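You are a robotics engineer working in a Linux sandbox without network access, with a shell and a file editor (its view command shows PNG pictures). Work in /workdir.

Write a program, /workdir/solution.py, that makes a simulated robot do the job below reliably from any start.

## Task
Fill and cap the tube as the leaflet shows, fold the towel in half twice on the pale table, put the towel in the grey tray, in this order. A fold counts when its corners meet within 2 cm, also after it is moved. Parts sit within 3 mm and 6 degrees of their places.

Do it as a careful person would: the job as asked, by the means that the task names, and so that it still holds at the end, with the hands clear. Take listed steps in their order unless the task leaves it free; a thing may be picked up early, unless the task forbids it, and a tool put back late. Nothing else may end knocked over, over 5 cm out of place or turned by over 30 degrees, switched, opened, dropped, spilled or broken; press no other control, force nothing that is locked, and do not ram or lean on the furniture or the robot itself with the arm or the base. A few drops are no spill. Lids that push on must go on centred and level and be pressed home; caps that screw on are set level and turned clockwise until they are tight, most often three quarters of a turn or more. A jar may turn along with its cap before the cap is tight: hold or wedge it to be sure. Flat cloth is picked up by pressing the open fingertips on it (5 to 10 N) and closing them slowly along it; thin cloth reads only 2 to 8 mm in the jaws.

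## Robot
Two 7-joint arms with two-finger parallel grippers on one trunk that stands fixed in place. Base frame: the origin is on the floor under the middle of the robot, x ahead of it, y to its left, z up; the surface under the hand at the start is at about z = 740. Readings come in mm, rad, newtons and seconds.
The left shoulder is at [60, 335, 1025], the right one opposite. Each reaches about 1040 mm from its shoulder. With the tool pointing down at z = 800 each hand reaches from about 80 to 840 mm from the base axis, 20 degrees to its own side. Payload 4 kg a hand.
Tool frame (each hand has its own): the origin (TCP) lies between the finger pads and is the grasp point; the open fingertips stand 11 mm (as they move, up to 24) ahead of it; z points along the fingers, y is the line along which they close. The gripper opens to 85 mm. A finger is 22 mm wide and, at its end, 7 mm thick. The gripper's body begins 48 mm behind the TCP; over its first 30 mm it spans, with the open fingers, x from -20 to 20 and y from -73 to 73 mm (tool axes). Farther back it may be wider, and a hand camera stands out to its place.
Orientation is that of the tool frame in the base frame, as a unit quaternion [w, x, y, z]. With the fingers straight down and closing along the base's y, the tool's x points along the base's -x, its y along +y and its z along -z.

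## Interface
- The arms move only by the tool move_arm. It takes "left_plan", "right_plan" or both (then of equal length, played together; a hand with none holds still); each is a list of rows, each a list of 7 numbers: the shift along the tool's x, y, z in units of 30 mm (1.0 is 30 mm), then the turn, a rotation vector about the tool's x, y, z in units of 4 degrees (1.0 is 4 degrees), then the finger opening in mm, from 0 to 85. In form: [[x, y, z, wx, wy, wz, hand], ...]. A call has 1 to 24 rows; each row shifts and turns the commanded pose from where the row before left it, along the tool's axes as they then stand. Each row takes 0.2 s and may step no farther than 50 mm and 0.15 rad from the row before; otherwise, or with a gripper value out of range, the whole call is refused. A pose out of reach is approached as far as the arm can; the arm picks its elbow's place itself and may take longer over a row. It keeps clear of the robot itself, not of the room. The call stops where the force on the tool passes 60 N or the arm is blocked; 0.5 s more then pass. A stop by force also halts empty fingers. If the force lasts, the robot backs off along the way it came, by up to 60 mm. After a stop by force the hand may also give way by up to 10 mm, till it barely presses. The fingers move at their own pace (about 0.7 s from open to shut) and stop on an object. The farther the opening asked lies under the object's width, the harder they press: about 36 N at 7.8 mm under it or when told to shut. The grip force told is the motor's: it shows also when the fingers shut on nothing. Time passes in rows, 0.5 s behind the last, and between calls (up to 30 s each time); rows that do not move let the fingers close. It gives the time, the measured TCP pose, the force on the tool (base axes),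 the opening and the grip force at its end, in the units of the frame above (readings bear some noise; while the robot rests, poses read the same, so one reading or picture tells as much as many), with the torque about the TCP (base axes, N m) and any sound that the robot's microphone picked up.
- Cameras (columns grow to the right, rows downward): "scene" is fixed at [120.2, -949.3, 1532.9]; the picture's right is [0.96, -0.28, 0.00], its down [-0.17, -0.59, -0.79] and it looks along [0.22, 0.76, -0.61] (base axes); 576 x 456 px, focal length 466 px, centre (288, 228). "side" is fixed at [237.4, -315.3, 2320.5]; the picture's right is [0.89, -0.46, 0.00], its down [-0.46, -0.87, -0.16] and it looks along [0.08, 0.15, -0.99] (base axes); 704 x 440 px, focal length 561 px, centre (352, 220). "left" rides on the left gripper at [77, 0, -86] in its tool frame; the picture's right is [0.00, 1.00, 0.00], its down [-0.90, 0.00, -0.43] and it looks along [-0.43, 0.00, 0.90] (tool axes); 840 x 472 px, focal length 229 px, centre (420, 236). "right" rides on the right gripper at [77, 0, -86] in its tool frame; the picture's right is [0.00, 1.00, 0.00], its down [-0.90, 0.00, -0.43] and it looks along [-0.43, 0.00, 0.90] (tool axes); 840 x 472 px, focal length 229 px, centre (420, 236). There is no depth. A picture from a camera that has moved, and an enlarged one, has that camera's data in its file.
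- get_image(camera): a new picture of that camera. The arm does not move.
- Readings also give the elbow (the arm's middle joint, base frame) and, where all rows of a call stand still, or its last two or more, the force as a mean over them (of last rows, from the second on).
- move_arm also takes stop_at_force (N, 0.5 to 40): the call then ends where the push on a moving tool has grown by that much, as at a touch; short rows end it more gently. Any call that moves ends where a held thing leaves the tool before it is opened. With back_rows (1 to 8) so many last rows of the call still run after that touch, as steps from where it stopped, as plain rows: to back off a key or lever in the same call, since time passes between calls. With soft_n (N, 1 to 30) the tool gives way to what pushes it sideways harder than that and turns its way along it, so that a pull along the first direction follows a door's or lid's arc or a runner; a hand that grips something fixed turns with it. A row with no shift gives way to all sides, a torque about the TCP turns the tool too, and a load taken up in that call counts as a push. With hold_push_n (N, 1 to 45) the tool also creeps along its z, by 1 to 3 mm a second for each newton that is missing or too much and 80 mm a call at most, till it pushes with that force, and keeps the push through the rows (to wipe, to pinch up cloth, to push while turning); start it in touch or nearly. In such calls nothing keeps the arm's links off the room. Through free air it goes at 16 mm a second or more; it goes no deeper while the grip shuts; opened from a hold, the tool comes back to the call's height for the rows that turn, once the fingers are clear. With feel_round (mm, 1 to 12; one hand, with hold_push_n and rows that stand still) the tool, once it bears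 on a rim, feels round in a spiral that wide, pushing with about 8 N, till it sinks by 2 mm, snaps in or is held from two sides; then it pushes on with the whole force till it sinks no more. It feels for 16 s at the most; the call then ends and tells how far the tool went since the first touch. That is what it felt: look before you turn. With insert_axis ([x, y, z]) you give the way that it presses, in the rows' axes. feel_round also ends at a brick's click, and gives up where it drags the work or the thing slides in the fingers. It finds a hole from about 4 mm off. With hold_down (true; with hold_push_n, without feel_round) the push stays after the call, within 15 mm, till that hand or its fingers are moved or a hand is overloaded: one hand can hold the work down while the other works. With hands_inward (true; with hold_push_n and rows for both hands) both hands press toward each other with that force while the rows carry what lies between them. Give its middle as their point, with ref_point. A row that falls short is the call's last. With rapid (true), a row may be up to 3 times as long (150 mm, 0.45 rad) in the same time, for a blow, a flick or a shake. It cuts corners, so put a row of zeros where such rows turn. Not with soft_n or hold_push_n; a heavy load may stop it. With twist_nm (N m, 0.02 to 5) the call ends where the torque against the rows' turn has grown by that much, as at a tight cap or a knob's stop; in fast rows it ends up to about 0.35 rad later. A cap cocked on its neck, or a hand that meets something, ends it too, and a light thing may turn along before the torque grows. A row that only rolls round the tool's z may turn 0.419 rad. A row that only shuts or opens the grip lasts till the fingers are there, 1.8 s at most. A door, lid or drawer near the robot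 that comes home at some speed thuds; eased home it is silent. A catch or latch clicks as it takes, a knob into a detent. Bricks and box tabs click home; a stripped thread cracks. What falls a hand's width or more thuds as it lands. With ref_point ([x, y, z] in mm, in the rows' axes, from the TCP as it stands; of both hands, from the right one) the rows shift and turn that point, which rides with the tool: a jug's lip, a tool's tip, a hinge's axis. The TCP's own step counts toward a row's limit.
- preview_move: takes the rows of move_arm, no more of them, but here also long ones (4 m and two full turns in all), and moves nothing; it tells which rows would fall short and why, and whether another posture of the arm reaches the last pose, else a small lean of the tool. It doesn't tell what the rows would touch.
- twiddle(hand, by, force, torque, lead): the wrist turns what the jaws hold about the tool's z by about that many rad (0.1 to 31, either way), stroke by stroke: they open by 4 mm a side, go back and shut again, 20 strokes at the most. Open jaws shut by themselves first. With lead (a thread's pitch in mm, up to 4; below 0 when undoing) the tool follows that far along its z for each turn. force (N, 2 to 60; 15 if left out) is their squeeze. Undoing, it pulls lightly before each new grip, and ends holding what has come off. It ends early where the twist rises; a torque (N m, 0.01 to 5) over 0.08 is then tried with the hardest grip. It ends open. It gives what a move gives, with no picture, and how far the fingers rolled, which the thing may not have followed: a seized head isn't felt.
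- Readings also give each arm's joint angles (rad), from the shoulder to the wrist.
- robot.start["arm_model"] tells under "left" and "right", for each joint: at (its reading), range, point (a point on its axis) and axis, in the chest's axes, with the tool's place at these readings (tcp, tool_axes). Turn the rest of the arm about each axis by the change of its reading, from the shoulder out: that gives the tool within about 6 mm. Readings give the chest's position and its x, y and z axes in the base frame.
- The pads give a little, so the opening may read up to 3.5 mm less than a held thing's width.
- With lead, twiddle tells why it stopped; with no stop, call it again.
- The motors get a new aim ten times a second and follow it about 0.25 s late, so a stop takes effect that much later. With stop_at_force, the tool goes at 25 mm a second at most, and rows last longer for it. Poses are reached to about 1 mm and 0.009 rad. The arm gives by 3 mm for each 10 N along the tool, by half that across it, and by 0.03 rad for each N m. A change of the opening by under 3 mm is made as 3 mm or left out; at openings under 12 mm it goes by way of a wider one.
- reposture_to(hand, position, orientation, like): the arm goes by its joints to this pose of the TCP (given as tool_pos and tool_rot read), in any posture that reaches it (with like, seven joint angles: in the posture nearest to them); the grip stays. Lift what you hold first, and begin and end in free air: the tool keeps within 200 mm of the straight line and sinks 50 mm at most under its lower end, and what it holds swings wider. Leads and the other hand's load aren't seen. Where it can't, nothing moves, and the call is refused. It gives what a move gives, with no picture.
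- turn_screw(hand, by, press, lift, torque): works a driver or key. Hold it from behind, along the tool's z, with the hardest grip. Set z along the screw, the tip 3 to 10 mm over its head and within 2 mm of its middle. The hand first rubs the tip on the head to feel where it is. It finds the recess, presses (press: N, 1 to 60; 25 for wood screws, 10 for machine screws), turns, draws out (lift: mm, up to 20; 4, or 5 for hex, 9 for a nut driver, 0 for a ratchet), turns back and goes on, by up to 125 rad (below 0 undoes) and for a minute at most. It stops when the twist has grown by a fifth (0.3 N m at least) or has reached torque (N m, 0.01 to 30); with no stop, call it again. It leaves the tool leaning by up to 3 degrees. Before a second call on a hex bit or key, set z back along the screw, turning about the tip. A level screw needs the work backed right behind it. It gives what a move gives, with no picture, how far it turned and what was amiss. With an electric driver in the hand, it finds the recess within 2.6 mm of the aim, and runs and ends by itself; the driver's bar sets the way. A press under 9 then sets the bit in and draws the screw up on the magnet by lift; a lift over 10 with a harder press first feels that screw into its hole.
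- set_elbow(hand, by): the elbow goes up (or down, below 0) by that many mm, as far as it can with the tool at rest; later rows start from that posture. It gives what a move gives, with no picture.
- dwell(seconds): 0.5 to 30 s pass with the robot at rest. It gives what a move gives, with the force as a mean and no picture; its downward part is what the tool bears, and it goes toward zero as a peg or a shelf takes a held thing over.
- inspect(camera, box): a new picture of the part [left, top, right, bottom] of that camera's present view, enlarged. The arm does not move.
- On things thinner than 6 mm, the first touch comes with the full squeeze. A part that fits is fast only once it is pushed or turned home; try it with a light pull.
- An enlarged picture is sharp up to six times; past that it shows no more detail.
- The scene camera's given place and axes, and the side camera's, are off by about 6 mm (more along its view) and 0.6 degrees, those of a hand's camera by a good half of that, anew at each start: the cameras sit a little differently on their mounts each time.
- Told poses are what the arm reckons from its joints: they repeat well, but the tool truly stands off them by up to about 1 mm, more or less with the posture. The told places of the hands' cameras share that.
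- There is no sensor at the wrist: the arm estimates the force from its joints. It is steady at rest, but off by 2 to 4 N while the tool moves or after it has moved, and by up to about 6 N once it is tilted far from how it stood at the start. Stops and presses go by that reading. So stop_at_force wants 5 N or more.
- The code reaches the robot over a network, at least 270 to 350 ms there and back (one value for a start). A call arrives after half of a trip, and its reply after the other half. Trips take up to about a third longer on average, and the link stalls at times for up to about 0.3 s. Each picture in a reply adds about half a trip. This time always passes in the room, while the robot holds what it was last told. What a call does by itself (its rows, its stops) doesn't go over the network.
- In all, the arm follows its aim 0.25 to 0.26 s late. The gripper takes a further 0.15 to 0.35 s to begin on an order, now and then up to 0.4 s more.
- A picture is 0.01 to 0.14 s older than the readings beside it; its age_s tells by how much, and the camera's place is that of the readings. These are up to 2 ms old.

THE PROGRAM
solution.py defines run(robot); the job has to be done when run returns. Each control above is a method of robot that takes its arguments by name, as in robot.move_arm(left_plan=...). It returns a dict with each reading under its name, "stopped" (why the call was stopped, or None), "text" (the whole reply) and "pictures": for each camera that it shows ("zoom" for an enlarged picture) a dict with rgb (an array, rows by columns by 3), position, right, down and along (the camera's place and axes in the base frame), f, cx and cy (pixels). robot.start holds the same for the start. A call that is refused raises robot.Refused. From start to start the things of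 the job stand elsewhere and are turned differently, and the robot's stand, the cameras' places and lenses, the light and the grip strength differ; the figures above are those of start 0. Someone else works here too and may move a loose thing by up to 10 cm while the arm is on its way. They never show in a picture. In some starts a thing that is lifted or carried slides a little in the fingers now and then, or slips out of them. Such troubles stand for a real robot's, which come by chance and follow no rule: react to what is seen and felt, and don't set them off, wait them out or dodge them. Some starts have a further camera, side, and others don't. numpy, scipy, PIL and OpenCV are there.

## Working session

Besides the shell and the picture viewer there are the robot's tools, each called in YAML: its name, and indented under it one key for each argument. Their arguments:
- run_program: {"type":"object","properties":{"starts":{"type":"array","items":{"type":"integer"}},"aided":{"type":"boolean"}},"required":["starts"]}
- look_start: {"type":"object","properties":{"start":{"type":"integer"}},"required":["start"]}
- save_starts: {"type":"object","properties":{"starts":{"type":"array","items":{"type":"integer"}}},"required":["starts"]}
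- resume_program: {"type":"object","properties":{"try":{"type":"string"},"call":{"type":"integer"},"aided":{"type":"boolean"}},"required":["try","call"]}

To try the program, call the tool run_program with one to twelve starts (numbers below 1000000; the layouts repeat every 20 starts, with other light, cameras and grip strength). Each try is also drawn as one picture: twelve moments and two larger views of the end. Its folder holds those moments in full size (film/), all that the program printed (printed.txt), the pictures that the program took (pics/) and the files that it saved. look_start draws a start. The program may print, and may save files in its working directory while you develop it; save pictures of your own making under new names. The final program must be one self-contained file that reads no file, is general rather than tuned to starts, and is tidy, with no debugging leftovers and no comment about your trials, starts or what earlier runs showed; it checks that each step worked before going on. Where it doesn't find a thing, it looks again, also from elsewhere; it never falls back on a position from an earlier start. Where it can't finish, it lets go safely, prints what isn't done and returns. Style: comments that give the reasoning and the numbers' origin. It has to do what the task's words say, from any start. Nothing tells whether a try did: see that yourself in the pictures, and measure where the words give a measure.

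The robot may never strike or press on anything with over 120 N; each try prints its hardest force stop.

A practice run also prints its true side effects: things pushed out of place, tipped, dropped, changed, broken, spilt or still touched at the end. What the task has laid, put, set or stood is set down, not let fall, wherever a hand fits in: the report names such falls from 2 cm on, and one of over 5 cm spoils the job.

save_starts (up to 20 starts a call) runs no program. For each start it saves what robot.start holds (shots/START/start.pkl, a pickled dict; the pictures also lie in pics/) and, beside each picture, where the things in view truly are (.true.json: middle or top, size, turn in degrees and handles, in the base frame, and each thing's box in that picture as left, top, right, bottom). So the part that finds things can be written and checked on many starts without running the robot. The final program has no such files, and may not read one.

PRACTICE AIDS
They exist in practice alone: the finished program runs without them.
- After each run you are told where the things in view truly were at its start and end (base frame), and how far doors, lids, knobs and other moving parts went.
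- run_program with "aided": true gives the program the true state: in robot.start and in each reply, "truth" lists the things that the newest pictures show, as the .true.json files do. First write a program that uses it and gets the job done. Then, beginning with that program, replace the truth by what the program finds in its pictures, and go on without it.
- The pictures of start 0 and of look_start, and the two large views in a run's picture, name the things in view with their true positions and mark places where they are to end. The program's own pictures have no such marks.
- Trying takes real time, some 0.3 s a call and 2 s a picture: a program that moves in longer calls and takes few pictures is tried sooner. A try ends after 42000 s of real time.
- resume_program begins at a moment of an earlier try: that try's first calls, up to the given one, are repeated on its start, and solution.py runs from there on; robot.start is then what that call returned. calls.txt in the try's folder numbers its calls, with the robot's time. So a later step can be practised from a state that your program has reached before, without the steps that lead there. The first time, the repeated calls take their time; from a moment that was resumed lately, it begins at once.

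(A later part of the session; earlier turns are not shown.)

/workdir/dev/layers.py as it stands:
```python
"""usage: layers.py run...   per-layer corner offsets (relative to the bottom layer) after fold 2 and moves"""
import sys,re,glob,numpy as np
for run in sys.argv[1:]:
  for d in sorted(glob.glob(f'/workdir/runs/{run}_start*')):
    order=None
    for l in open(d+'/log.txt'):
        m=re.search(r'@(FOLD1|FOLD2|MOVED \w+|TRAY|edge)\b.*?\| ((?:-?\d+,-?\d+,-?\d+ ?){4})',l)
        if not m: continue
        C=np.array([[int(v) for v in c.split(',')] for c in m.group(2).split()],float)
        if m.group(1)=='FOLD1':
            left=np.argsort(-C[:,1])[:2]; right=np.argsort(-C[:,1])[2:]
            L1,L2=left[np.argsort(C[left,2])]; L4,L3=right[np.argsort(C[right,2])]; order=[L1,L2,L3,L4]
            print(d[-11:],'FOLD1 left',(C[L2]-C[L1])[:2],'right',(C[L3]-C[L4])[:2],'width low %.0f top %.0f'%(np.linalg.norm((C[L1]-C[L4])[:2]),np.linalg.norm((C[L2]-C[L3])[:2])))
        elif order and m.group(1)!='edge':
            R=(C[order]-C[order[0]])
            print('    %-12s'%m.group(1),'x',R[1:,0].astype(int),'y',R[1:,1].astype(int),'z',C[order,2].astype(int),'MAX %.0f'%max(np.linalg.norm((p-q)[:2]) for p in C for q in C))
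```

run_program:
  starts: [114,115,116,117,118,119,100,102,104,106,108,109]
  aided: true

```text
start 114: the program ran to its end; ended at 962 s after 468 calls; force stops 0; side effects: none; picture: runs/043_start114/film.png
truly, at the start (base frame, mm): clear tube middle [449.0, 117.0, 835.0], turned 77.0 degrees; practice shuttle middle [269.0, 289.0, 790.0], turned 89.0 degrees; practice shuttle middle [356.0, 329.0, 790.0], turned 60.0 degrees; practice shuttle middle [465.0, 318.0, 790.0], turned -156.0 degrees; practice shuttle middle [359.0, 235.0, 790.0], turned -160.0 degrees; pull cap middle [264.0, 187.0, 761.0], turned 89.0 degrees; towel middle [480.0, -132.0, 762.0], its own corners [[391.0, -133.0, 743.0], [465.0, -79.0, 743.0], [443.0, -48.0, 774.0], [597.0, -256.0, 751.0]], 25% lying open; pale table top [615.0, -125.0, 740.0], turned -90.0 degrees; grey tray top [387.0, -486.0, 744.0], turned 90.0 degrees; tube leaflet middle [684.0, -75.0, 873.0], turned -79.0 degrees; shuttle board middle [368.0, 235.0, 746.0], turned -91.0 degrees
truly, at the end (base frame, mm): clear tube middle [450.0, 184.0, 837.0], turned 76.0 degrees; practice shuttle middle [452.0, 183.0, 873.0], turned 81.0 degrees; practice shuttle middle [451.0, 184.0, 847.0], turned 50.0 degrees; practice shuttle middle [450.0, 184.0, 821.0], turned -155.0 degrees; practice shuttle middle [450.0, 184.0, 794.0], turned -150.0 degrees; pull cap middle [450.0, 184.0, 932.0], turned 91.0 degrees; towel middle [340.0, -194.0, 747.0], its own corners [[463.0, -399.0, 780.0], [242.0, -328.0, 783.0], [215.0, 35.0, 748.0], [489.0, 21.0, 743.0]], 93% lying open; pale table top [615.0, -125.0, 740.0], turned -90.0 degrees; grey tray top [387.0, -486.0, 744.0], turned 90.0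 degrees; grey tray middle [387.0, -486.0, 755.0], turned -90.0 degrees; shuttle board middle [369.0, 235.0, 746.0], turned -91.0 degrees
Folding the towel anew: forced.
Folding the towel anew: stopped in row 15 (left hand): the arm was blocked (upper arm on something outside); the commanded pose is now the measured one.
EXC SystemError('time limit')

start 115: the program ran to its end; ended at 966 s after 477 calls; force stops 0; side effects: court towel is still touched; picture: runs/043_start115/film.png
truly, at the start (base frame, mm): clear tube middle [523.0, 136.0, 837.0], turned -134.0 degrees; practice shuttle middle [301.0, 292.0, 790.0], turned -48.0 degrees; practice shuttle middle [426.0, 293.0, 790.0], turned 4.0 degrees; practice shuttle middle [519.0, 253.0, 790.0], turned 90.0 degrees; practice shuttle middle [420.0, 150.0, 790.0], turned 90.0 degrees; pull cap middle [316.0, 149.0, 761.0], turned 90.0 degrees; towel middle [431.0, -96.0, 762.0], its own corners [[343.0, -96.0, 743.0], [416.0, -44.0, 743.0], [402.0, -17.0, 779.0], [520.0, -237.0, 747.0]], 26% lying open; pale table top [615.0, -125.0, 740.0], turned -90.0 degrees; grey tray top [411.0, -484.0, 744.0], turned 83.0 degrees; shuttle board middle [420.0, 200.0, 746.0], turned -90.0 degrees; grey tray middle [411.0, -484.0, 755.0], turned -97.0 degrees
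truly, at the end (base frame, mm): clear tube middle [523.0, 135.0, 837.0], turned -135.0 degrees; practice shuttle middle [524.0, 137.0, 873.0], turned -50.0 degrees; practice shuttle middle [524.0, 137.0, 847.0], turned -2.0 degrees; practice shuttle middle [523.0, 136.0, 821.0], turned 91.0 degrees; practice shuttle middle [523.0, 136.0, 794.0], turned 79.0 degrees; pull cap middle [523.0, 135.0, 932.0], turned 94.0 degrees; towel middle [426.0, -141.0, 746.0], its own corners [[329.0, -270.0, 749.0], [326.0, 1.0, 756.0], [324.0, -11.0, 743.0], [324.0, -279.0, 743.0]], 49% lying open; pale table top [615.0, -125.0, 740.0], turned -90.0 degrees; grey tray top [407.0, -492.0, 744.0], turned 83.0 degrees; grey tray middle [407.0, -492.0, 755.0], turned -97.0 degrees; shuttle board middle [420.0, 200.0, 746.0], turned -90.0 degrees; tube leaflet middle [734.0, -19.0, 873.0], turned -86.0 degrees
Folding the towel anew: forced.
Folding the towel anew: the corners lie 25 mm apart.
EXC SystemError('time limit')

start 116: the program ran to its end; ended at 876 s after 425 calls; force stops 0; side effects: none; picture: runs/043_start116/film.png
truly, at the start (base frame, mm): clear tube middle [504.0, 127.0, 837.0], turned -93.0 degrees; practice shuttle middle [306.0, 275.0, 790.0], turned 110.0 degrees; practice shuttle middle [427.0, 295.0, 787.0], turned -74.0 degrees; practice shuttle middle [522.0, 268.0, 790.0], turned 29.0 degrees; practice shuttle middle [419.0, 128.0, 790.0], turned -179.0 degrees; pull cap middle [292.0, 149.0, 761.0], turned -106.0 degrees; towel middle [424.0, -147.0, 761.0], its own corners [[330.0, -134.0, 743.0], [404.0, -87.0, 743.0], [406.0, -62.0, 760.0], [520.0, -284.0, 745.0]], 27% lying open; pale table top [615.0, -125.0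, 740.0], turned -90.0 degrees; grey tray top [381.0, -509.0, 744.0], turned 94.0 degrees; shuttle board middle [403.0, 182.0, 746.0], turned -93.0 degrees
truly, at the end (base frame, mm): clear tube middle [504.0, 127.0, 837.0], turned -92.0 degrees; practice shuttle middle [505.0, 127.0, 873.0], turned 111.0 degrees; practice shuttle middle [504.0, 127.0, 847.0], turned -68.0 degrees; practice shuttle middle [503.0, 126.0, 821.0], turned 36.0 degrees; practice shuttle middle [503.0, 126.0, 794.0], turned -168.0 degrees; pull cap middle [504.0, 127.0, 932.0], turned -108.0 degrees; towel middle [350.0, -496.0, 756.0], its own corners [[237.0, -449.0, 767.0], [237.0, -446.0, 747.0], [241.0, -437.0, 751.0], [238.0, -430.0, 756.0]], 27% lying open; pale table top [615.0, -125.0, 740.0], turned -90.0 degrees; grey tray top [381.0, -509.0, 744.0], turned 94.0 degrees; grey tray middle [381.0, -509.0, 755.0], turned -86.0 degrees; shuttle board middle [403.0, 182.0, 746.0], turned -93.0 degrees
The tube is filled and capped. The towel lies folded in the tray, its corners within 18 mm.

start 117: the program ran to its end; ended at 961 s after 506 calls; force stops 0; side effects: none; picture: runs/043_start117/film.png
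truly, at the start (base frame, mm): clear tube middle [552.0, 242.0, 837.0], turned -93.0 degrees; practice shuttle middle [364.0, 363.0, 790.0], turned 137.0 degrees; practice shuttle middle [453.0, 349.0, 790.0], turned 87.0 degrees; practice shuttle middle [552.0, 385.0, 790.0], turned -152.0 degrees; practice shuttle middle [448.0, 247.0, 790.0], turned 87.0 degrees; pull cap middle [339.0, 235.0, 761.0], turned -32.0 degrees; towel middle [488.0, -25.0, 762.0], its own corners [[391.0, -44.0, 743.0], [440.0, 29.0, 743.0], [443.0, 53.0, 753.0], [626.0, -115.0, 750.0]], 27% lying open; pale table top [665.0, -25.0, 740.0], turned -90.0 degrees; grey tray top [451.0, -383.0, 744.0], turned 96.0 degrees; shuttle board middle [450.0, 297.0, 746.0], turned -93.0 degrees
truly, at the end (base frame, mm): clear tube middle [554.0, 242.0, 837.0], turned -92.0 degrees; practice shuttle middle [555.0, 241.0, 873.0], turned 137.0 degrees; practice shuttle middle [554.0, 243.0, 847.0], turned 96.0 degrees; practice shuttle middle [554.0, 241.0, 821.0], turned -153.0 degrees; practice shuttle middle [554.0, 241.0, 794.0], turned 85.0 degrees; pull cap middle [554.0, 242.0, 932.0], turned -35.0 degrees; towel middle [428.0, 38.0, 752.0], its own corners [[316.0, 106.0, 758.0], [321.0, 106.0, 749.0], [322.0, 102.0, 743.0], [322.0, 86.0, 766.0]], 28% lying open; pale table top [665.0, -25.0, 740.0], turned -90.0 degrees; grey tray top [451.0, -383.0, 744.0], turned 96.0 degrees; shuttle board middle [451.0, 297.0, 746.0], turned -93.0 degrees
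Folding the towel anew: the corners lie 20 mm apart.
Folding the towel anew: the corners lie 21 mm apart.
Spreading the towel anew: a pose was out of reach.
Spreading the towel anew: a pose was out of reach.
Spreading the towel anew: a pose was out of reach.
Spreading the towel anew: a pose was out of reach.
Spreading the towel anew: a pose was out of reach.
Spreading the towel anew: a pose was out of reach.
Spreading the towel anew: a pose was out of reach.
Spreading the towel anew: a pose was out of reach.
Spreading the towel anew: a pose was out of reach.
Spreading the towel anew: a pose was out of reach.
Spreading the towel anew: a pose was out of reach.
Spreading the towel anew: a pose was out of reach.
Spreading the towel anew: a pose was out of reach.
Spreading the towel anew: a pose was out of reach.
Spreading the towel anew: a pose was out of reach.
Spreading the towel anew: a pose was out of reach.
Spreading the towel anew: a pose was out of reach.
Spreading the towel anew: a pose was out of reach.
Spreading the towel anew: a pose was out of reach.
Spreading the towel anew: a pose was out of reach.
EXC SystemError('time limit')

start 118: the program ran to its end; ended at 962 s after 464 calls; force stops 0; side effects: court towel is still touched; picture: runs/043_start118/film.png
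truly, at the start (base frame, mm): clear tube middle [522.0, 161.0, 837.0], turned -90.0 degrees; practice shuttle middle [318.0, 263.0, 790.0], turned 90.0 degrees; practice shuttle middle [419.0, 300.0, 790.0], turned 54.0 degrees; practice shuttle middle [531.0, 282.0, 790.0], turned -88.0 degrees; practice shuttle middle [428.0, 141.0, 790.0], turned -61.0 degrees; pull cap middle [314.0, 161.0, 761.0], turned 90.0 degrees; towel middle [389.0, -69.0, 762.0], its own corners [[306.0, -56.0, 743.0], [373.0, -11.0, 743.0], [371.0, 20.0, 767.0], [490.0, -209.0, 751.0]], 26% lying open; pale table top [615.0, -125.0, 740.0], turned -90.0 degrees; grey tray top [401.0, -498.0, 744.0], turned 88.0 degrees; shuttle board middle [418.0, 211.0, 746.0], turned -90.0 degrees; tube leaflet middle [725.0, -63.0, 873.0], turned -80.0 degrees; grey tray middle [401.0, -498.0, 755.0], turned -92.0 degrees
truly, at the end (base frame, mm): clear tube middle [522.0, 160.0, 837.0], turned -90.0 degrees; practice shuttle middle [524.0, 160.0, 873.0], turned 89.0 degrees; practice shuttle middle [523.0, 160.0, 847.0], turned 48.0 degrees; practice shuttle middle [523.0, 159.0, 821.0], turned -88.0 degrees; practice shuttle middle [523.0, 159.0, 794.0], turned -65.0 degrees; pull cap middle [522.0, 160.0, 932.0], turned 92.0 degrees; towel middle [394.0, -214.0, 800.0], its own corners [[378.0, -86.0, 743.0], [398.0, 33.0, 788.0], [502.0, -333.0, 743.0], [392.0, -293.0, 856.0]], 24% lying open; pale table top [615.0, -125.0, 740.0], turned -90.0 degrees; grey tray top [401.0, -498.0, 744.0], turned 88.0 degrees; grey tray middle [401.0, -498.0, 755.0], turned -92.0 degrees; shuttle board middle [418.0, 211.0, 746.0], turned -90.0 degrees; tube leaflet middle [725.0, -63.0, 873.0], turned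 -80.0 degrees; red t-shirt middle [667.0, -694.0, 772.0], its own corners (two of the hem, then the upper outer ends) [[746.0, -689.0, 741.0], [674.0, -698.0, 741.0], [618.0, -596.0, 741.0], [722.0, -771.0, 741.0]], the middle of its top edge [584.0, -672.0, 745.0], 21% lying open
Folding the towel anew: forced.
Folding the towel anew: the corners lie 19 mm apart.
EXC SystemError('time limit')

start 119: the program ran to its end; ended at 961 s after 484 calls; force stops 0; side effects: court towel is still touched; picture: runs/043_start119/film.png
truly, at the start (base frame, mm): clear tube middle [474.0, 179.0, 837.0], turned -95.0 degrees; practice shuttle middle [279.0, 297.0, 790.0], turned 85.0 degrees; practice shuttle middle [378.0, 289.0, 790.0], turned 85.0 degrees; practice shuttle middle [502.0, 339.0, 788.0], turned -151.0 degrees; practice shuttle middle [375.0, 143.0, 790.0], turned 97.0 degrees; pull cap middle [267.0, 195.0, 761.0], turned 85.0 degrees; towel middle [444.0, -107.0, 761.0], its own corners [[354.0, -103.0, 743.0], [428.0, -49.0, 743.0], [429.0, -19.0, 756.0], [560.0, -228.0, 745.0]], 27% lying open; pale table top [615.0, -125.0, 740.0], turned -90.0 degrees; grey tray top [392.0, -485.0, 744.0], turned 75.0 degrees; shuttle board middle [374.0, 237.0, 746.0], turned -95.0 degrees
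truly, at the end (base frame, mm): clear tube middle [474.0, 178.0, 837.0], turned -94.0 degrees; practice shuttle middle [476.0, 176.0, 873.0], turned 83.0 degrees; practice shuttle middle [475.0, 178.0, 821.0], turned 90.0 degrees; practice shuttle middle [475.0, 176.0, 847.0], turned -146.0 degrees; practice shuttle middle [475.0, 178.0, 794.0], turned 94.0 degrees; pull cap middle [474.0, 178.0, 932.0], turned 86.0 degrees; towel middle [402.0, -85.0, 748.0], its own corners [[302.0, -228.0, 743.0], [292.0, 40.0, 747.0], [306.0, 27.0, 759.0], [301.0, -213.0, 758.0]], 49% lying open; pale table top [615.0, -125.0, 740.0], turned -90.0 degrees; grey tray top [392.0, -485.0, 744.0], turned 75.0 degrees; shuttle board middle [374.0, 237.0, 746.0], turned -95.0 degrees; tube leaflet middle [776.0, -56.0, 873.0], turned -73.0 degrees
Folding the towel anew: the corners lie 19 mm apart.
Folding the towel anew: a pose was out of reach.
Folding the towel anew: a pose was out of reach.
EXC SystemError('time limit')

start 100: the program ran to its end; ended at 966 s after 465 calls; force stops 0; side effects: court towel is still touched; picture: runs/043_start100/film.png
truly, at the start (base frame, mm): clear tube middle [503.0, 201.0, 837.0], turned -99.0 degrees; practice shuttle middle [294.0, 255.0, 790.0], turned 95.0 degrees; practice shuttle middle [372.0, 285.0, 790.0], turned -165.0 degrees; practice shuttle middle [462.0, 306.0, 790.0], turned -138.0 degrees; practice shuttle middle [403.0, 163.0, 790.0], turned 95.0 degrees; pull cap middle [299.0, 153.0, 761.0], turned 95.0 degrees; towel middle [338.0, -124.0, 761.0], its own corners [[247.0, -118.0, 743.0], [323.0, -68.0, 743.0], [306.0, -39.0, 774.0], [440.0, -260.0, 754.0]], 25% lying open; pale table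 top [615.0, -125.0, 740.0], turned -90.0 degrees; grey tray top [419.0, -487.0, 744.0], turned 91.0 degrees; shuttle board middle [398.0, 213.0, 746.0], turned -85.0 degrees; tube leaflet middle [743.0, -179.0, 873.0], turned -89.0 degrees
truly, at the end (base frame, mm): clear tube middle [502.0, 198.0, 837.0], turned -99.0 degrees; practice shuttle middle [505.0, 198.0, 873.0], turned 91.0 degrees; practice shuttle middle [505.0, 197.0, 847.0], turned -167.0 degrees; practice shuttle middle [503.0, 199.0, 821.0], turned -138.0 degrees; practice shuttle middle [503.0, 199.0, 794.0], turned 79.0 degrees; pull cap middle [502.0, 198.0, 932.0], turned 98.0 degrees; towel middle [438.0, -118.0, 769.0], its own corners [[455.0, -349.0, 746.0], [425.0, -136.0, 746.0], [392.0, -93.0, 848.0], [477.0, -99.0, 742.0]], 32% lying open; pale table top [615.0, -125.0, 740.0], turned -90.0 degrees; grey tray top [419.0, -487.0, 744.0], turned 91.0 degrees; shuttle board middle [398.0, 212.0, 746.0], turned -85.0 degrees; tube leaflet middle [743.0, -179.0, 873.0], turned -89.0 degrees
Folding the towel anew: the corners lie 24 mm apart.
EXC SystemError('time limit')

start 102: the program ran to its end; ended at 961 s after 479 calls; force stops 0; side effects: court towel is still touched; picture: runs/043_start102/film.png
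truly, at the start (base frame, mm): clear tube middle [493.0, 159.0, 837.0], turned -95.0 degrees; practice shuttle middle [299.0, 277.0, 790.0], turned 85.0 degrees; practice shuttle middle [392.0, 299.0, 790.0], turned 143.0 degrees; practice shuttle middle [498.0, 261.0, 790.0], turned 85.0 degrees; practice shuttle middle [390.0, 167.0, 790.0], turned 85.0 degrees; pull cap middle [293.0, 115.0, 759.0], turned -92.0 degrees; towel middle [391.0, -144.0, 762.0], its own corners [[302.0, -143.0, 743.0], [372.0, -91.0, 744.0], [358.0, -55.0, 769.0], [507.0, -269.0, 758.0]], 26% lying open; pale table top [615.0, -125.0, 740.0], turned -90.0 degrees; grey tray top [400.0, -482.0, 744.0], turned 91.0 degrees; tube leaflet middle [751.0, -83.0, 873.0], turned -108.0 degrees; shuttle board middle [394.0, 217.0, 746.0], turned -95.0 degrees
truly, at the end (base frame, mm): clear tube middle [494.0, 157.0, 837.0], turned -94.0 degrees; practice shuttle middle [494.0, 156.0, 873.0], turned 86.0 degrees; practice shuttle middle [494.0, 157.0, 847.0], turned 145.0 degrees; practice shuttle middle [495.0, 157.0, 794.0], turned 85.0 degrees; practice shuttle middle [495.0, 157.0, 821.0], turned 86.0 degrees; pull cap middle [494.0, 157.0, 932.0], turned -89.0 degrees; towel middle [424.0, -179.0, 770.0], its own corners [[396.0, -333.0, 859.0], [492.0, -263.0, 754.0], [455.0, 10.0, 743.0], [407.0, -21.0, 742.0]], 27% lying open; pale table top [615.0, -125.0, 740.0], turned -90.0 degrees; grey tray top [400.0, -482.0, 744.0], turned 91.0 degrees; grey tray middle [400.0, -482.0, 755.0], turned -89.0 degrees; shuttle board middle [394.0, 217.0, 746.0], turned -95.0 degrees; tube leaflet middle [751.0, -83.0, 873.0], turned -108.0 degrees
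Folding the towel anew: the corners lie 20 mm apart.
Folding the towel anew: stopped in row 14 (left hand): the arm was blocked (upper arm on something outside); the commanded pose is now the measured one.
EXC SystemError('time limit')

start 104: the program ran to its end; ended at 962 s after 474 calls; force stops 0; side effects: court towel is still touched; picture: runs/043_start104/film.png
truly, at the start (base frame, mm): clear tube middle [510.0, 173.0, 837.0], turned -162.0 degrees; practice shuttle middle [295.0, 333.0, 787.0], turned 179.0 degrees; practice shuttle middle [404.0, 297.0, 790.0], turned 107.0 degrees; practice shuttle middle [497.0, 322.0, 790.0], turned -8.0 degrees; practice shuttle middle [425.0, 112.0, 787.0], turned -83.0 degrees; pull cap middle [321.0, 158.0, 761.0], turned -168.0 degrees; towel middle [412.0, -179.0, 761.0], its own corners [[317.0, -177.0, 743.0], [386.0, -122.0, 743.0], [408.0, -80.0, 747.0], [518.0, -307.0, 750.0]], 29% lying open; pale table top [615.0, -125.0, 740.0], turned -90.0 degrees; grey tray top [403.0, -485.0, 744.0], turned 100.0 degrees; grey tray middle [403.0, -485.0, 755.0], turned -80.0 degrees; shuttle board middle [416.0, 229.0, 746.0], turned -86.0 degrees
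truly, at the end (base frame, mm): clear tube middle [511.0, 173.0, 837.0], turned -162.0 degrees; practice shuttle middle [513.0, 174.0, 873.0], turned 177.0 degrees; practice shuttle middle [513.0, 175.0, 847.0], turned 109.0 degrees; practice shuttle middle [512.0, 174.0, 821.0], turned -12.0 degrees; practice shuttle middle [512.0, 174.0, 794.0], turned -81.0 degrees; pull cap middle [511.0, 173.0, 932.0], turned -169.0 degrees; towel middle [428.0, -367.0, 854.0], its own corners [[418.0, -264.0, 743.0], [404.0, -329.0, 745.0], [419.0, -424.0, 996.0], [382.0, -413.0, 882.0]], 24% lying open; pale table top [615.0, -125.0, 740.0], turned -90.0 degrees; grey tray top [403.0, -485.0, 744.0], turned 100.0 degrees; grey tray middle [403.0, -485.0, 755.0], turned -80.0 degrees; shuttle board middle [416.0, 229.0, 746.0], turned -86.0 degrees
Folding the towel anew: the corners lie 19 mm apart.
EXC SystemError('time limit')

start 106: the program ran to its end; ended at 960 s after 456 calls; force stops 0; side effects: court towel is still touched; picture: runs/043_start106/film.png
truly, at the start (base frame, mm): clear tube middle [522.0, 144.0, 837.0], turned -93.0 degrees; practice shuttle middle [317.0, 314.0, 788.0], turned 152.0 degrees; practice shuttle middle [423.0, 250.0, 790.0], turned 87.0 degrees; practice shuttle middle [532.0, 276.0, 790.0], turned 66.0 degrees; practice shuttle middle [404.0, 134.0, 790.0], turned 173.0 degrees; pull cap middle [315.0, 195.0, 761.0], turned 5.0 degrees; towel middle [463.0, -125.0, 760.0], its own corners [[371.0, -124.0, 743.0], [436.0, -69.0, 744.0], [433.0, -36.0, 748.0], [591.0, -231.0, 748.0]], 27% lying open; pale table top [615.0, -125.0, 740.0], turned -90.0 degrees; grey tray top [380.0, -477.0, 744.0],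 turned 91.0 degrees; shuttle board middle [421.0, 198.0, 746.0], turned -93.0 degrees
truly, at the end (base frame, mm): clear tube middle [522.0, 145.0, 837.0], turned -93.0 degrees; practice shuttle middle [522.0, 145.0, 873.0], turned 150.0 degrees; practice shuttle middle [523.0, 144.0, 847.0], turned 99.0 degrees; practice shuttle middle [522.0, 145.0, 821.0], turned 67.0 degrees; practice shuttle middle [522.0, 145.0, 794.0], turned 168.0 degrees; pull cap middle [522.0, 145.0, 932.0], turned 5.0 degrees; towel middle [417.0, -342.0, 793.0], its own corners [[386.0, -462.0, 945.0], [356.0, -352.0, 767.0], [456.0, -184.0, 744.0], [322.0, -204.0, 747.0]], 32% lying open; pale table top [615.0, -125.0, 740.0], turned -90.0 degrees; grey tray top [380.0, -483.0, 744.0], turned 91.0 degrees; grey tray middle [380.0, -483.0, 755.0], turned -89.0 degrees; red t-shirt middle [667.0, -694.0, 772.0], its own corners (two of the hem, then the upper outer ends) [[746.0, -689.0, 741.0], [674.0, -698.0, 741.0], [618.0, -596.0, 741.0], [722.0, -771.0, 741.0]], the middle of its top edge [584.0, -672.0, 745.0], 21% lying open; shuttle board middle [421.0, 198.0, 746.0], turned -93.0 degrees
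Folding the towel anew: forced.
EXC SystemError('time limit')

start 108: the program ran to its end; ended at 907 s after 455 calls; force stops 0; side effects: none; picture: runs/043_start108/film.png
truly, at the start (base frame, mm): clear tube middle [563.0, 223.0, 837.0], turned -89.0 degrees; practice shuttle middle [357.0, 321.0, 790.0], turned 91.0 degrees; practice shuttle middle [457.0, 323.0, 790.0], turned 91.0 degrees; practice shuttle middle [555.0, 364.0, 790.0], turned 9.0 degrees; practice shuttle middle [464.0, 182.0, 790.0], turned 164.0 degrees; pull cap middle [355.0, 219.0, 761.0], turned 91.0 degrees; towel middle [429.0, -22.0, 761.0], its own corners [[334.0, -24.0, 743.0], [400.0, 33.0, 744.0], [399.0, 66.0, 747.0], [550.0, -137.0, 758.0]], 27% lying open; pale table top [665.0, -75.0, 740.0], turned -90.0 degrees; grey tray top [424.0, -439.0, 744.0], turned 94.0 degrees; shuttle board middle [458.0, 271.0, 746.0], turned -89.0 degrees; tube leaflet middle [774.0, -102.0, 873.0], turned -103.0 degrees
truly, at the end (base frame, mm): clear tube middle [562.0, 224.0, 837.0], turned -87.0 degrees; practice shuttle middle [563.0, 224.0, 873.0], turned 90.0 degrees; practice shuttle middle [562.0, 224.0, 847.0], turned 86.0 degrees; practice shuttle middle [562.0, 224.0, 821.0], turned 6.0 degrees; practice shuttle middle [562.0, 224.0, 794.0], turned 156.0 degrees; pull cap middle [562.0, 224.0, 932.0], turned 99.0 degrees; towel middle [383.0, -420.0, 755.0], its own corners [[267.0, -374.0, 747.0], [269.0, -382.0, 767.0], [269.0, -364.0, 757.0], [265.0, -369.0, 753.0]], 27% lying open; pale table top [665.0, -75.0, 740.0], turned -90.0 degrees; grey tray top [424.0, -439.0, 744.0], turned 94.0 degrees; grey tray middle [424.0, -439.0, 755.0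], turned -86.0 degrees; shuttle board middle [458.0, 271.0, 746.0], turned -89.0 degrees
Going on with the tube after a setback: the tube was not found under the hand.
The tube is filled and capped. The towel lies folded in the tray, its corners within 17 mm.

start 109: the program ran to its end; ended at 963 s after 457 calls; force stops 0; side effects: court towel is still touched; picture: runs/043_start109/film.png
truly, at the start (base frame, mm): clear tube middle [529.0, 203.0, 837.0], turned -103.0 degrees; practice shuttle middle [352.0, 347.0, 790.0], turned 77.0 degrees; practice shuttle middle [450.0, 325.0, 790.0], turned 77.0 degrees; practice shuttle middle [547.0, 334.0, 790.0], turned -145.0 degrees; practice shuttle middle [428.0, 180.0, 790.0], turned 64.0 degrees; pull cap middle [326.0, 248.0, 761.0], turned 77.0 degrees; towel middle [472.0, -60.0, 761.0], its own corners [[376.0, -45.0, 743.0], [455.0, -1.0, 743.0], [454.0, 26.0, 757.0], [566.0, -194.0, 747.0]], 27% lying open; pale table top [665.0, -75.0, 740.0], turned -90.0 degrees; grey tray top [475.0, -448.0, 744.0], turned 90.0 degrees; shuttle board middle [438.0, 274.0, 746.0], turned -103.0 degrees
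truly, at the end (base frame, mm): clear tube middle [530.0, 202.0, 837.0], turned -102.0 degrees; practice shuttle middle [531.0, 202.0, 873.0], turned 79.0 degrees; practice shuttle middle [531.0, 203.0, 847.0], turned 81.0 degrees; practice shuttle middle [530.0, 202.0, 821.0], turned -140.0 degrees; practice shuttle middle [530.0, 202.0, 794.0], turned 67.0 degrees; pull cap middle [530.0, 202.0, 932.0], turned 75.0 degrees; towel middle [411.0, -344.0, 832.0], its own corners [[414.0, -364.0, 1001.0], [378.0, -414.0, 781.0], [429.0, -209.0, 743.0], [351.0, -209.0, 743.0]], 22% lying open; pale table top [665.0, -75.0, 740.0], turned -90.0 degrees; grey tray top [475.0, -448.0, 744.0], turned 90.0 degrees; grey tray middle [475.0, -448.0, 755.0], turned -90.0 degrees; tube leaflet middle [763.0, -56.0, 873.0], turned -99.0 degrees; shuttle board middle [439.0, 274.0, 746.0], turned -103.0 degrees
Folding the towel anew: a pose was out of reach.
Folding the towel anew: the corners lie 26 mm apart.
Folding the towel anew: a pose was out of reach.
EXC SystemError('time limit')
```

```bash
cd /workdir; python dev/layers.py 043; for d in runs/043_start*; do echo == $d; grep -E "@gap|@AMISS|@DONE|@SHORT|TUBEFAIL|LOST| end " $d/log.txt | head -24 | cut -c1-60,61-210 | sed 's/\[[^]]*\] \[[^]]*\] \[[^]]*\] |/|/' | cut -c1-170; done
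```

```text
43_start100 FOLD1 left [4. 7.] right [-7. 10.] width low 278 top 275
    FOLD2        x [1 2 6] y [ 4 16 -5] z [ 0  5 12 26] MAX 21
43_start102 FOLD1 left [5. 9.] right [ 0. 16.] width low 277 top 270
    FOLD2        x [ 4  2 -1] y [10 18 -1] z [ 0  4  9 18] MAX 19
    MOVED laid   x [4 5 4] y [10 19  3] z [ 4  9 13 22] MAX 20
    TRAY         x [4 5 4] y [10 19  3] z [ 4  9 13 22] MAX 20
    MOVED diag   x [4 5 2] y [11 19  4] z [ 4  9 13 22] MAX 20
43_start102 FOLD1 left [6. 9.] right [-1. 12.] width low 275 top 272
43_start104 FOLD1 left [7. 6.] right [ 3. 11.] width low 276 top 271
    FOLD2        x [6 5 1] y [ 4  9 -9] z [ 0  5 12 24] MAX 18
43_start106 FOLD1 left [3. 7.] right [-7. 15.] width low 274 top 266
    FOLD2        x [ 2 -2  6] y [ 6 13 -3] z [ 1  6 15 26] MAX 18
    MOVED laid   x [ 4 -1  0] y [10 13 -4] z [ 4  7 16 24] MAX 17
    TRAY         x [ 4 -1  0] y [10 13 -4] z [ 4  7 16 24] MAX 17
    MOVED diag   x [ 4  0 -4] y [10 13 -3] z [ 4  7 16 23] MAX 16
43_start108 FOLD1 left [4. 7.] right [-6. 14.] width low 277 top 270
    FOLD2        x [ 3 -1  5] y [ 6  8 -7] z [ 0  5 11 22] MAX 16
    MOVED laid   x [-3  1  4] y [ 5 10 -7] z [ 4 10 14 24] MAX 17
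    TRAY         x [-3  1  4] y [ 5 10 -7] z [ 4 10 14 24] MAX 17
    MOVED diag   x [-2  2  2] y [ 5 10 -8] z [ 4 10 14 24] MAX 18
43_start109 FOLD1 left [1. 7.] right [-2.  7.] width low 271 top 271
43_start109 FOLD1 left [0. 3.] right [-3.  6.] width low 276 top 273
    FOLD2        x [-1  2  2] y [ 0 14 -9] z [ 0  6 10 28] MAX 23
43_start114 FOLD1 left [3. 9.] right [ 2. 15.] width low 278 top 272
    FOLD2        x [3 3 1] y [ 7 11 -6] z [ 0  5 11 22] MAX 17
    MOVED laid   x [3 7 5] y [ 8 13 -4] z [ 4 10 14 22] MAX 17
    TRAY         x [3 7 5] y [ 8 13 -4] z [ 4 10 14 22] MAX 17
    MOVED diag   x [3 7 2] y [ 8 13 -5] z [ 4 10 14 21] MAX 19
43_start114 FOLD1 left [4. 4.] right [ 4. 13.] width low 278 top 269
43_start115 FOLD1 left [3. 9.] right [-2. 12.] width low 276 top 273
    FOLD2        x [ 2 -2  6] y [10 12 -1] z [ 0  4 10 18] MAX 15
    MOVED laid   x [2 8 7] y [10 13 -2] z [ 4  9 15 21] MAX 15
    TRAY         x [2 8 7] y [10 13 -1] z [ 4  9 15 21] MAX 15
    MOVED diag   x [2 8 4] y [11 14  0] z [ 4  9 14 22] MAX 16
43_start115 FOLD1 left [ 2. 12.] right [-9. 21.] width low 274 top 265
43_start116 FOLD1 left [0. 8.] right [ 0. 14.] width low 274 top 268
    FOLD2        x [1 1 1] y [ 7 16 -2] z [ 0  5 11 22] MAX 18
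    MOVED laid   x [4 1 2] y [ 9 16 -2] z [ 4  8 13 24] MAX 18
    TRAY         x [4 1 2] y [ 9 16 -2] z [ 4  8 13 24] MAX 18
    MOVED diag   x [4 1 0] y [ 9 16 -3] z [ 4  8 13 24] MAX 19
43_start117 FOLD1 left [4. 4.] right [-3.  9.] width low 274 top 269
    FOLD2        x [ 4 -2  2] y [  3   8 -10] z [ 0  5  9 23] MAX 18
43_start117 FOLD1 left [3. 8.] right [-7. 15.] width low 278 top 271
    FOLD2        x [ 2 -3  3] y [  3   4 -14] z [ 0  5 15 27] MAX 19
43_start118 FOLD1 left [3. 9.] right [ 0. 11.] width low 271 top 269
    FOLD2        x [ 1 -1  2] y [ 7 10 -5] z [ 0  4 18 26] MAX 15
    MOVED laid   x [2 5 5] y [ 8 11 -6] z [ 4  7 19 25] MAX 17
    TRAY         x [2 5 5] y [ 8 11 -6] z [ 4  7 19 25] MAX 17
    MOVED diag   x [3 6 2] y [ 8 11 -5] z [ 4  7 18 24] MAX 16
43_start118 FOLD1 left [4. 6.] right [-4. 20.] width low 278 top 264
43_start119 FOLD1 left [4. 9.] right [ 0. 14.] width low 275 top 270
    FOLD2        x [3 3 3] y [ 8 12 -4] z [ 0  4 11 27] MAX 16
    MOVED laid   x [ 9 11  3] y [ 8  9 -6] z [ 4  6 14 26] MAX 17
    TRAY         x [ 9 11  1] y [ 8  9 -6] z [ 4  6 14 25] MAX 18
    MOVED diag   x [ 9 11 -3] y [ 9 10 -4] z [ 4  6 14 25] MAX 20
43_start119 FOLD1 left [6. 5.] right [-3. 17.] width low 277 top 265
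43_start119 FOLD1 left [0. 4.] right [ 1. 13.] width low 273 top 264
== runs/043_start100
#169 t223 end tcp[502.6, 203.1, 1039.8] F[0.4, 0.5, 0.7] w29.6 tube[502 198 837] t0 pr[  3   0 873] t5 pr[  3  -1 847] t0 pr[  1   1 821] t4 pr[  1   1 794] t0 pu[  0   0
#262 t452 @gap 13.8 | 322,-216,6 320,59,11 316,52,0 329,-226,0
#291 t514 @gap 24.0 | 315,40,12 314,28,5 313,24,0 319,19,26
#291 t514 @AMISS the corners lie 24 mm apart | 315,40,12 314,28,5 313,24,0 319,19,26
== runs/043_start102
#154 t215 end tcp[494.0, 159.5, 1040.2] F[0.6, -1.1, 0.8] w30.1 tube[494 157 837] t0 pr[  0  -1 873] t1 pr[  0   0 847] t3 pr[  1   0 794] t0 pr[  1   0 821] t3 pu[  0   
#244 t420 @gap 17.7 | 328,38,11 322,-232,13 322,-248,0 323,29,1
#273 t483 @gap 18.4 | 322,10,4 320,18,9 317,-1,18 318,0,0
#294 t533 @gap 19.6 | 286,-426,9 287,-417,13 286,-433,22 282,-436,4
#296 t541 @AMISS the corners lie 20 mm apart | 251,-409,9 252,-401,13 249,-416,22 247,-420,4
#414 t788 @gap 12.1 | 318,-251,6 321,21,12 315,12,0 319,-263,0
#415 t794 @SHORT stopped in row 14 (left hand): the arm was blocked (upper arm on something outside); the commanded pose is now the measured one | 318,-251,6 321,21,12 31
#415 t794 @AMISS stopped in row 14 (left hand): the arm was blocked (upper arm on something outside); the commanded pose is now the measured one | 318,-251,6 321,21,12 31
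== runs/043_start104
#145 t190 end tcp[508.3, 173.2, 1040.2] F[-0.8, 0.4, 1.0] w30.0 tube[511 173 837] t0 pr[  2   1 873] t3 pr[  2   2 847] t1 pr[  1   1 821] t3 pr[  1   1 794] t0 pu[  0   
#235 t396 @gap 12.0 | 314,-242,6 310,29,9 303,23,0 311,-253,0
#266 t465 @gap 19.0 | 310,17,12 311,12,5 305,8,0 306,-1,24
#266 t465 @AMISS the corners lie 19 mm apart | 310,17,12 311,12,5 305,8,0 306,-1,24
== runs/043_start106
#158 t218 end tcp[526.1, 145.8, 1040.1] F[0.2, 0.4, 0.5] w30.0 tube[522 145 837] t0 pr[  0   0 873] t2 pr[  1  -1 847] t1 pr[  0   0 821] t4 pr[  0   0 794] t0 pu[  0   0
#237 t406 @gap 18.6 | 325,-256,6 335,10,11 332,3,2 332,-271,1
#269 t482 @gap 18.6 | 330,5,15 334,-2,6 332,-8,1 338,-11,26
#293 t539 @gap 16.7 | 273,-414,16 278,-417,7 274,-427,4 274,-431,24
#294 t542 @DONE 16.7 | 273,-414,16 278,-417,7 274,-427,4 274,-431,24
#296 t548 @AMISS forced | 236,-393,16 240,-396,7 236,-406,4 232,-409,23
== runs/043_start108
#169 t219 TUBEFAIL the tube was not found under the hand
#218 t304 end tcp[562.6, 225.2, 1040.9] F[0.9, 0.5, -1.1] w29.9 tube[562 224 837] t0 pr[  1   0 873] t1 pr[  0   0 847] t3 pr[  0   0 821] t2 pr[  0   0 794] t0 pu[  0   
#393 t751 @gap 17.0 | 313,89,0 314,-188,2 308,-174,6 317,96,12
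#428 t838 @gap 16.1 | 312,75,0 317,68,22 311,83,11 315,81,5
#452 t897 @gap 17.2 | 306,-393,4 310,-400,24 307,-383,14 303,-388,10
#453 t900 @DONE 17.2 | 306,-393,4 310,-400,24 307,-383,14 303,-388,10
== runs/043_start109
#147 t211 end tcp[531.3, 202.3, 1040.2] F[1.6, 0.4, -1.1] w30.0 tube[530 202 837] t0 pr[  1   0 873] t1 pr[  1   1 847] t2 pr[  0   0 821] t3 pr[  0   0 794] t0 pu[  0   
#252 t467 @gap 8.6 | 318,48,0 313,-223,4 311,-216,8 319,55,7
#258 t491 @SHORT None | 318,48,0 313,-223,4 311,-216,8 319,55,7 | l 330,-108,160 w58.5/0 r 514,-209,93 w58.5/0
#258 t491 @AMISS a pose was out of reach | 318,48,0 313,-223,4 311,-216,8 319,55,7
#326 t650 @gap 8.1 | 315,-212,6 316,61,10 316,58,0 318,-218,0
#360 t730 @gap 25.9 | 317,54,10 314,40,6 315,40,0 317,31,28
#360 t730 @AMISS the corners lie 26 mm apart | 317,54,10 314,40,6 315,40,0 317,31,28
#424 t872 @SHORT None | 593,45,116 319,20,94 360,-340,16 531,-263,8 | l 334,20,95 w4.3/22 r 575,41,117 w4.3/22
#424 t872 @AMISS a pose was out of reach | 593,45,116 319,20,94 360,-340,16 531,-263,8
== runs/043_start114
#174 t254 end tcp[449.2, 183.7, 1039.2] F[0.1, 0.0, 1.0] w30.1 tube[450 184 837] t0 pr[  2  -1 873] t3 pr[  1   0 847] t4 pr[  0   0 821] t2 pr[  0   0 794] t0 pu[  0   0
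#256 t432 @gap 16.5 | 267,61,12 264,-211,13 262,-226,0 264,52,0
#286 t502 @gap 17.5 | 266,46,5 266,50,11 264,33,22 263,39,0
#307 t553 @gap 17.0 | 272,-424,10 276,-419,14 274,-436,22 269,-432,4
#308 t556 @DONE 17.0 | 272,-424,10 276,-419,14 274,-436,22 269,-432,4
#310 t563 @AMISS forced | 269,-423,10 273,-418,14 268,-436,21 266,-431,4
#430 t863 @gap 15.0 | 272,41,13 274,-228,12 270,-241,1 268,37,0
#431 t869 @SHORT stopped in row 15 (left hand): the arm was blocked (upper arm on something outside); the commanded pose is now the measured one | 272,41,13 274,-228,12 2
#431 t869 @AMISS stopped in row 15 (left hand): the arm was blocked (upper arm on something outside); the commanded pose is now the measured one | 272,41,13 274,-228,12 2
== runs/043_start115
#155 t216 end tcp[521.9, 135.1, 1040.4] F[-0.9, -0.5, 1.4] w29.7 tube[523 135 837] t0 pr[  1   2 873] t2 pr[  1   2 847] t1 pr[  0   1 821] t4 pr[  0   1 794] t0 pu[  0  
#269 t477 @gap 14.4 | 325,-10,1 335,-286,2 333,-274,12 328,-1,6
#298 t540 @gap 12.4 | 326,-32,0 332,-33,18 324,-20,10 328,-22,4
#319 t591 @gap 11.4 | 299,-418,4 306,-419,21 307,-405,15 301,-408,9
#320 t594 @DONE 11.4 | 299,-418,4 306,-419,21 307,-405,15 301,-408,9
#322 t601 @AMISS forced | 276,-403,4 280,-403,22 284,-389,14 278,-392,9
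#466 t937 @gap 24.9 | 313,-263,1 326,2,14 324,-10,0 322,-284,0
#466 t937 @AMISS the corners lie 25 mm apart | 313,-263,1 326,2,14 324,-10,0 322,-284,0
== runs/043_start116
#162 t212 end tcp[504.6, 128.5, 1039.7] F[-1.2, 1.1, 1.1] w30.0 tube[504 127 837] t0 pr[  1   0 873] t2 pr[  0   0 847] t3 pr[ -1  -1 821] t3 pr[ -1  -1 794] t0 pu[  0   
#362 t725 @gap 15.6 | 326,-299,0 326,-25,0 326,-17,7 326,-285,14
#398 t810 @gap 18.1 | 326,-37,22 325,-35,0 326,-28,5 326,-19,11
#422 t866 @gap 18.0 | 277,-466,24 275,-464,4 279,-455,8 276,-448,13
#423 t869 @DONE 18.0 | 277,-466,24 275,-464,4 279,-455,8 276,-448,13
== runs/043_start117
#156 t213 end tcp[555.1, 240.3, 1040.0] F[0.8, 1.0, -0.6] w30.0 tube[554 242 837] t0 pr[  1  -1 873] t2 pr[  0   1 847] t3 pr[  0  -1 821] t3 pr[  0  -1 794] t0 pu[  0   
#287 t515 @gap 10.6 | 307,100,11 312,-169,11 315,-178,0 303,96,0
#322 t599 @gap 20.1 | 304,87,5 298,92,9 302,74,23 300,84,0
#322 t599 @AMISS the corners lie 20 mm apart | 304,87,5 298,92,9 302,74,23 300,84,0
#409 t785 @gap 17.5 | 316,-152,6 330,119,11 327,111,0 323,-167,0
#444 t865 @gap 20.7 | 321,105,15 326,104,5 324,101,0 327,87,27
#444 t865 @AMISS the corners lie 21 mm apart | 321,105,15 326,104,5 324,101,0 327,87,27
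#467 t919 @SHORT None | 319,106,16 324,107,6 324,103,0 352,86,23 | l 399,261,302 w60.1/0 r 361,78,43 w4.4/22
#470 t923 @SHORT None | 316,106,15 321,106,6 322,102,0 322,86,23 | l 399,261,302 w60.1/0 r 362,78,113 w60.5/0
#472 t925 @SHORT None | 316,106,15 321,106,6 322,102,0 322,86,23 | l 399,261,302 w60.1/0 r 362,78,113 w60.5/0
#474 t927 @SHORT None | 316,106,15 321,106,6 322,102,0 322,86,23 | l 399,261,302 w60.1/0 r 362,78,113 w60.5/0
#476 t930 @SHORT None | 316,106,15 321,106,6 322,102,0 322,86,23 | l 399,261,302 w60.1/0 r 362,78,113 w60.5/0
#478 t932 @SHORT None | 316,106,15 321,106,6 322,102,0 322,86,23 | l 399,261,302 w60.1/0 r 362,78,113 w60.5/0
#480 t934 @SHORT None | 316,106,15 321,106,6 322,102,0 322,86,23 | l 399,261,302 w60.1/0 r 362,78,113 w60.5/0
#482 t936 @SHORT None | 316,106,15 321,106,6 322,102,0 322,86,23 | l 399,261,302 w60.1/0 r 362,78,113 w60.5/0
#484 t938 @SHORT None | 316,106,15 321,106,6 322,102,0 322,86,23 | l 399,261,302 w60.1/0 r 362,78,113 w60.5/0
#486 t940 @SHORT None | 316,106,15 321,106,6 322,102,0 322,86,23 | l 399,261,302 w60.1/0 r 362,78,113 w60.5/0
#488 t942 @SHORT None | 316,106,15 321,106,6 322,102,0 322,86,23 | l 399,261,302 w60.1/0 r 362,78,113 w60.5/0
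#490 t944 @SHORT None | 316,106,15 321,106,6 322,102,0 322,86,23 | l 399,261,302 w60.1/0 r 362,78,113 w60.5/0
#492 t946 @SHORT None | 316,106,15 321,106,6 322,102,0 322,86,23 | l 399,261,302 w60.1/0 r 362,78,113 w60.5/0
#494 t948 @SHORT None | 316,106,15 321,106,6 322,102,0 322,86,23 | l 399,261,302 w60.1/0 r 362,78,113 w60.5/0
#496 t950 @SHORT None | 316,106,15 321,106,6 322,102,0 322,86,23 | l 399,261,302 w60.1/0 r 362,78,113 w60.5/0
#498 t952 @SHORT None | 316,106,15 321,106,6 322,102,0 322,86,23 | l 399,261,302 w60.1/0 r 362,78,113 w60.5/0
#500 t954 @SHORT None | 316,106,15 321,106,6 322,102,0 322,86,23 | l 399,261,302 w60.1/0 r 362,78,113 w60.5/0
== runs/043_start118
#147 t206 end tcp[521.6, 163.7, 1039.5] F[1.0, -0.3, -0.3] w30.0 tube[522 160 837] t0 pr[  2   0 873] t1 pr[  1   0 847] t3 pr[  1  -1 821] t2 pr[  1  -1 794] t0 pu[  0  
#228 t403 @gap 10.4 | 316,-244,6 314,25,6 311,16,0 316,-255,0
#257 t467 @gap 15.3 | 309,12,18 311,9,4 310,2,0 312,-3,26
#278 t518 @gap 15.1 | 293,-432,19 290,-435,7 288,-443,4 293,-449,25
#279 t521 @DONE 15.1 | 293,-432,19 290,-435,7 288,-443,4 293,-449,25
#281 t528 @AMISS forced | 262,-414,18 259,-417,7 256,-425,4 258,-430,24
#374 t742 @gap 19.4 | 304,-235,5 304,29,11 300,23,0 308,-255,0
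#374 t742 @AMISS the corners lie 19 mm apart | 304,-235,5 304,29,11 300,23,0 308,-255,0
== runs/043_start119
#147 t197 end tcp[473.8, 179.8, 1040.4] F[0.9, -1.2, -2.1] w30.0 tube[474 178 837] t0 pr[  2  -2 873] t2 pr[  1   0 821] t3 pr[  1  -2 847] t3 pr[  1   0 794] t0 pu[  0  
#219 t349 @gap 15.3 | 314,-225,8 326,45,10 322,36,0 314,-239,2
#249 t414 @gap 17.7 | 327,23,11 327,19,4 324,11,0 327,7,27
#270 t464 @gap 19.0 | 304,-394,14 302,-395,6 293,-403,4 294,-409,25
#272 t473 @AMISS the corners lie 19 mm apart | 285,-375,14 283,-376,6 274,-385,4 271,-389,25
#376 t711 @gap 16.6 | 309,-225,6 313,40,15 307,35,0 312,-242,1
#383 t734 @SHORT None | 309,-225,6 313,40,15 307,35,0 312,-242,1 | l 327,-54,214 w58.4/0 r 514,-218,93 w58.0/0
#383 t734 @AMISS a pose was out of reach | 309,-225,6 313,40,15 307,35,0 312,-242,1
#457 t898 @gap 14.3 | 307,-238,0 302,35,3 302,39,11 308,-225,15
#464 t921 @SHORT None | 307,-238,0 302,35,3 302,39,11 308,-225,15 | l 329,-61,207 w58.0/0 r 509,-216,93 w57.6/0
#464 t921 @AMISS a pose was out of reach | 307,-238,0 302,35,3 302,39,11 308,-225,15
```

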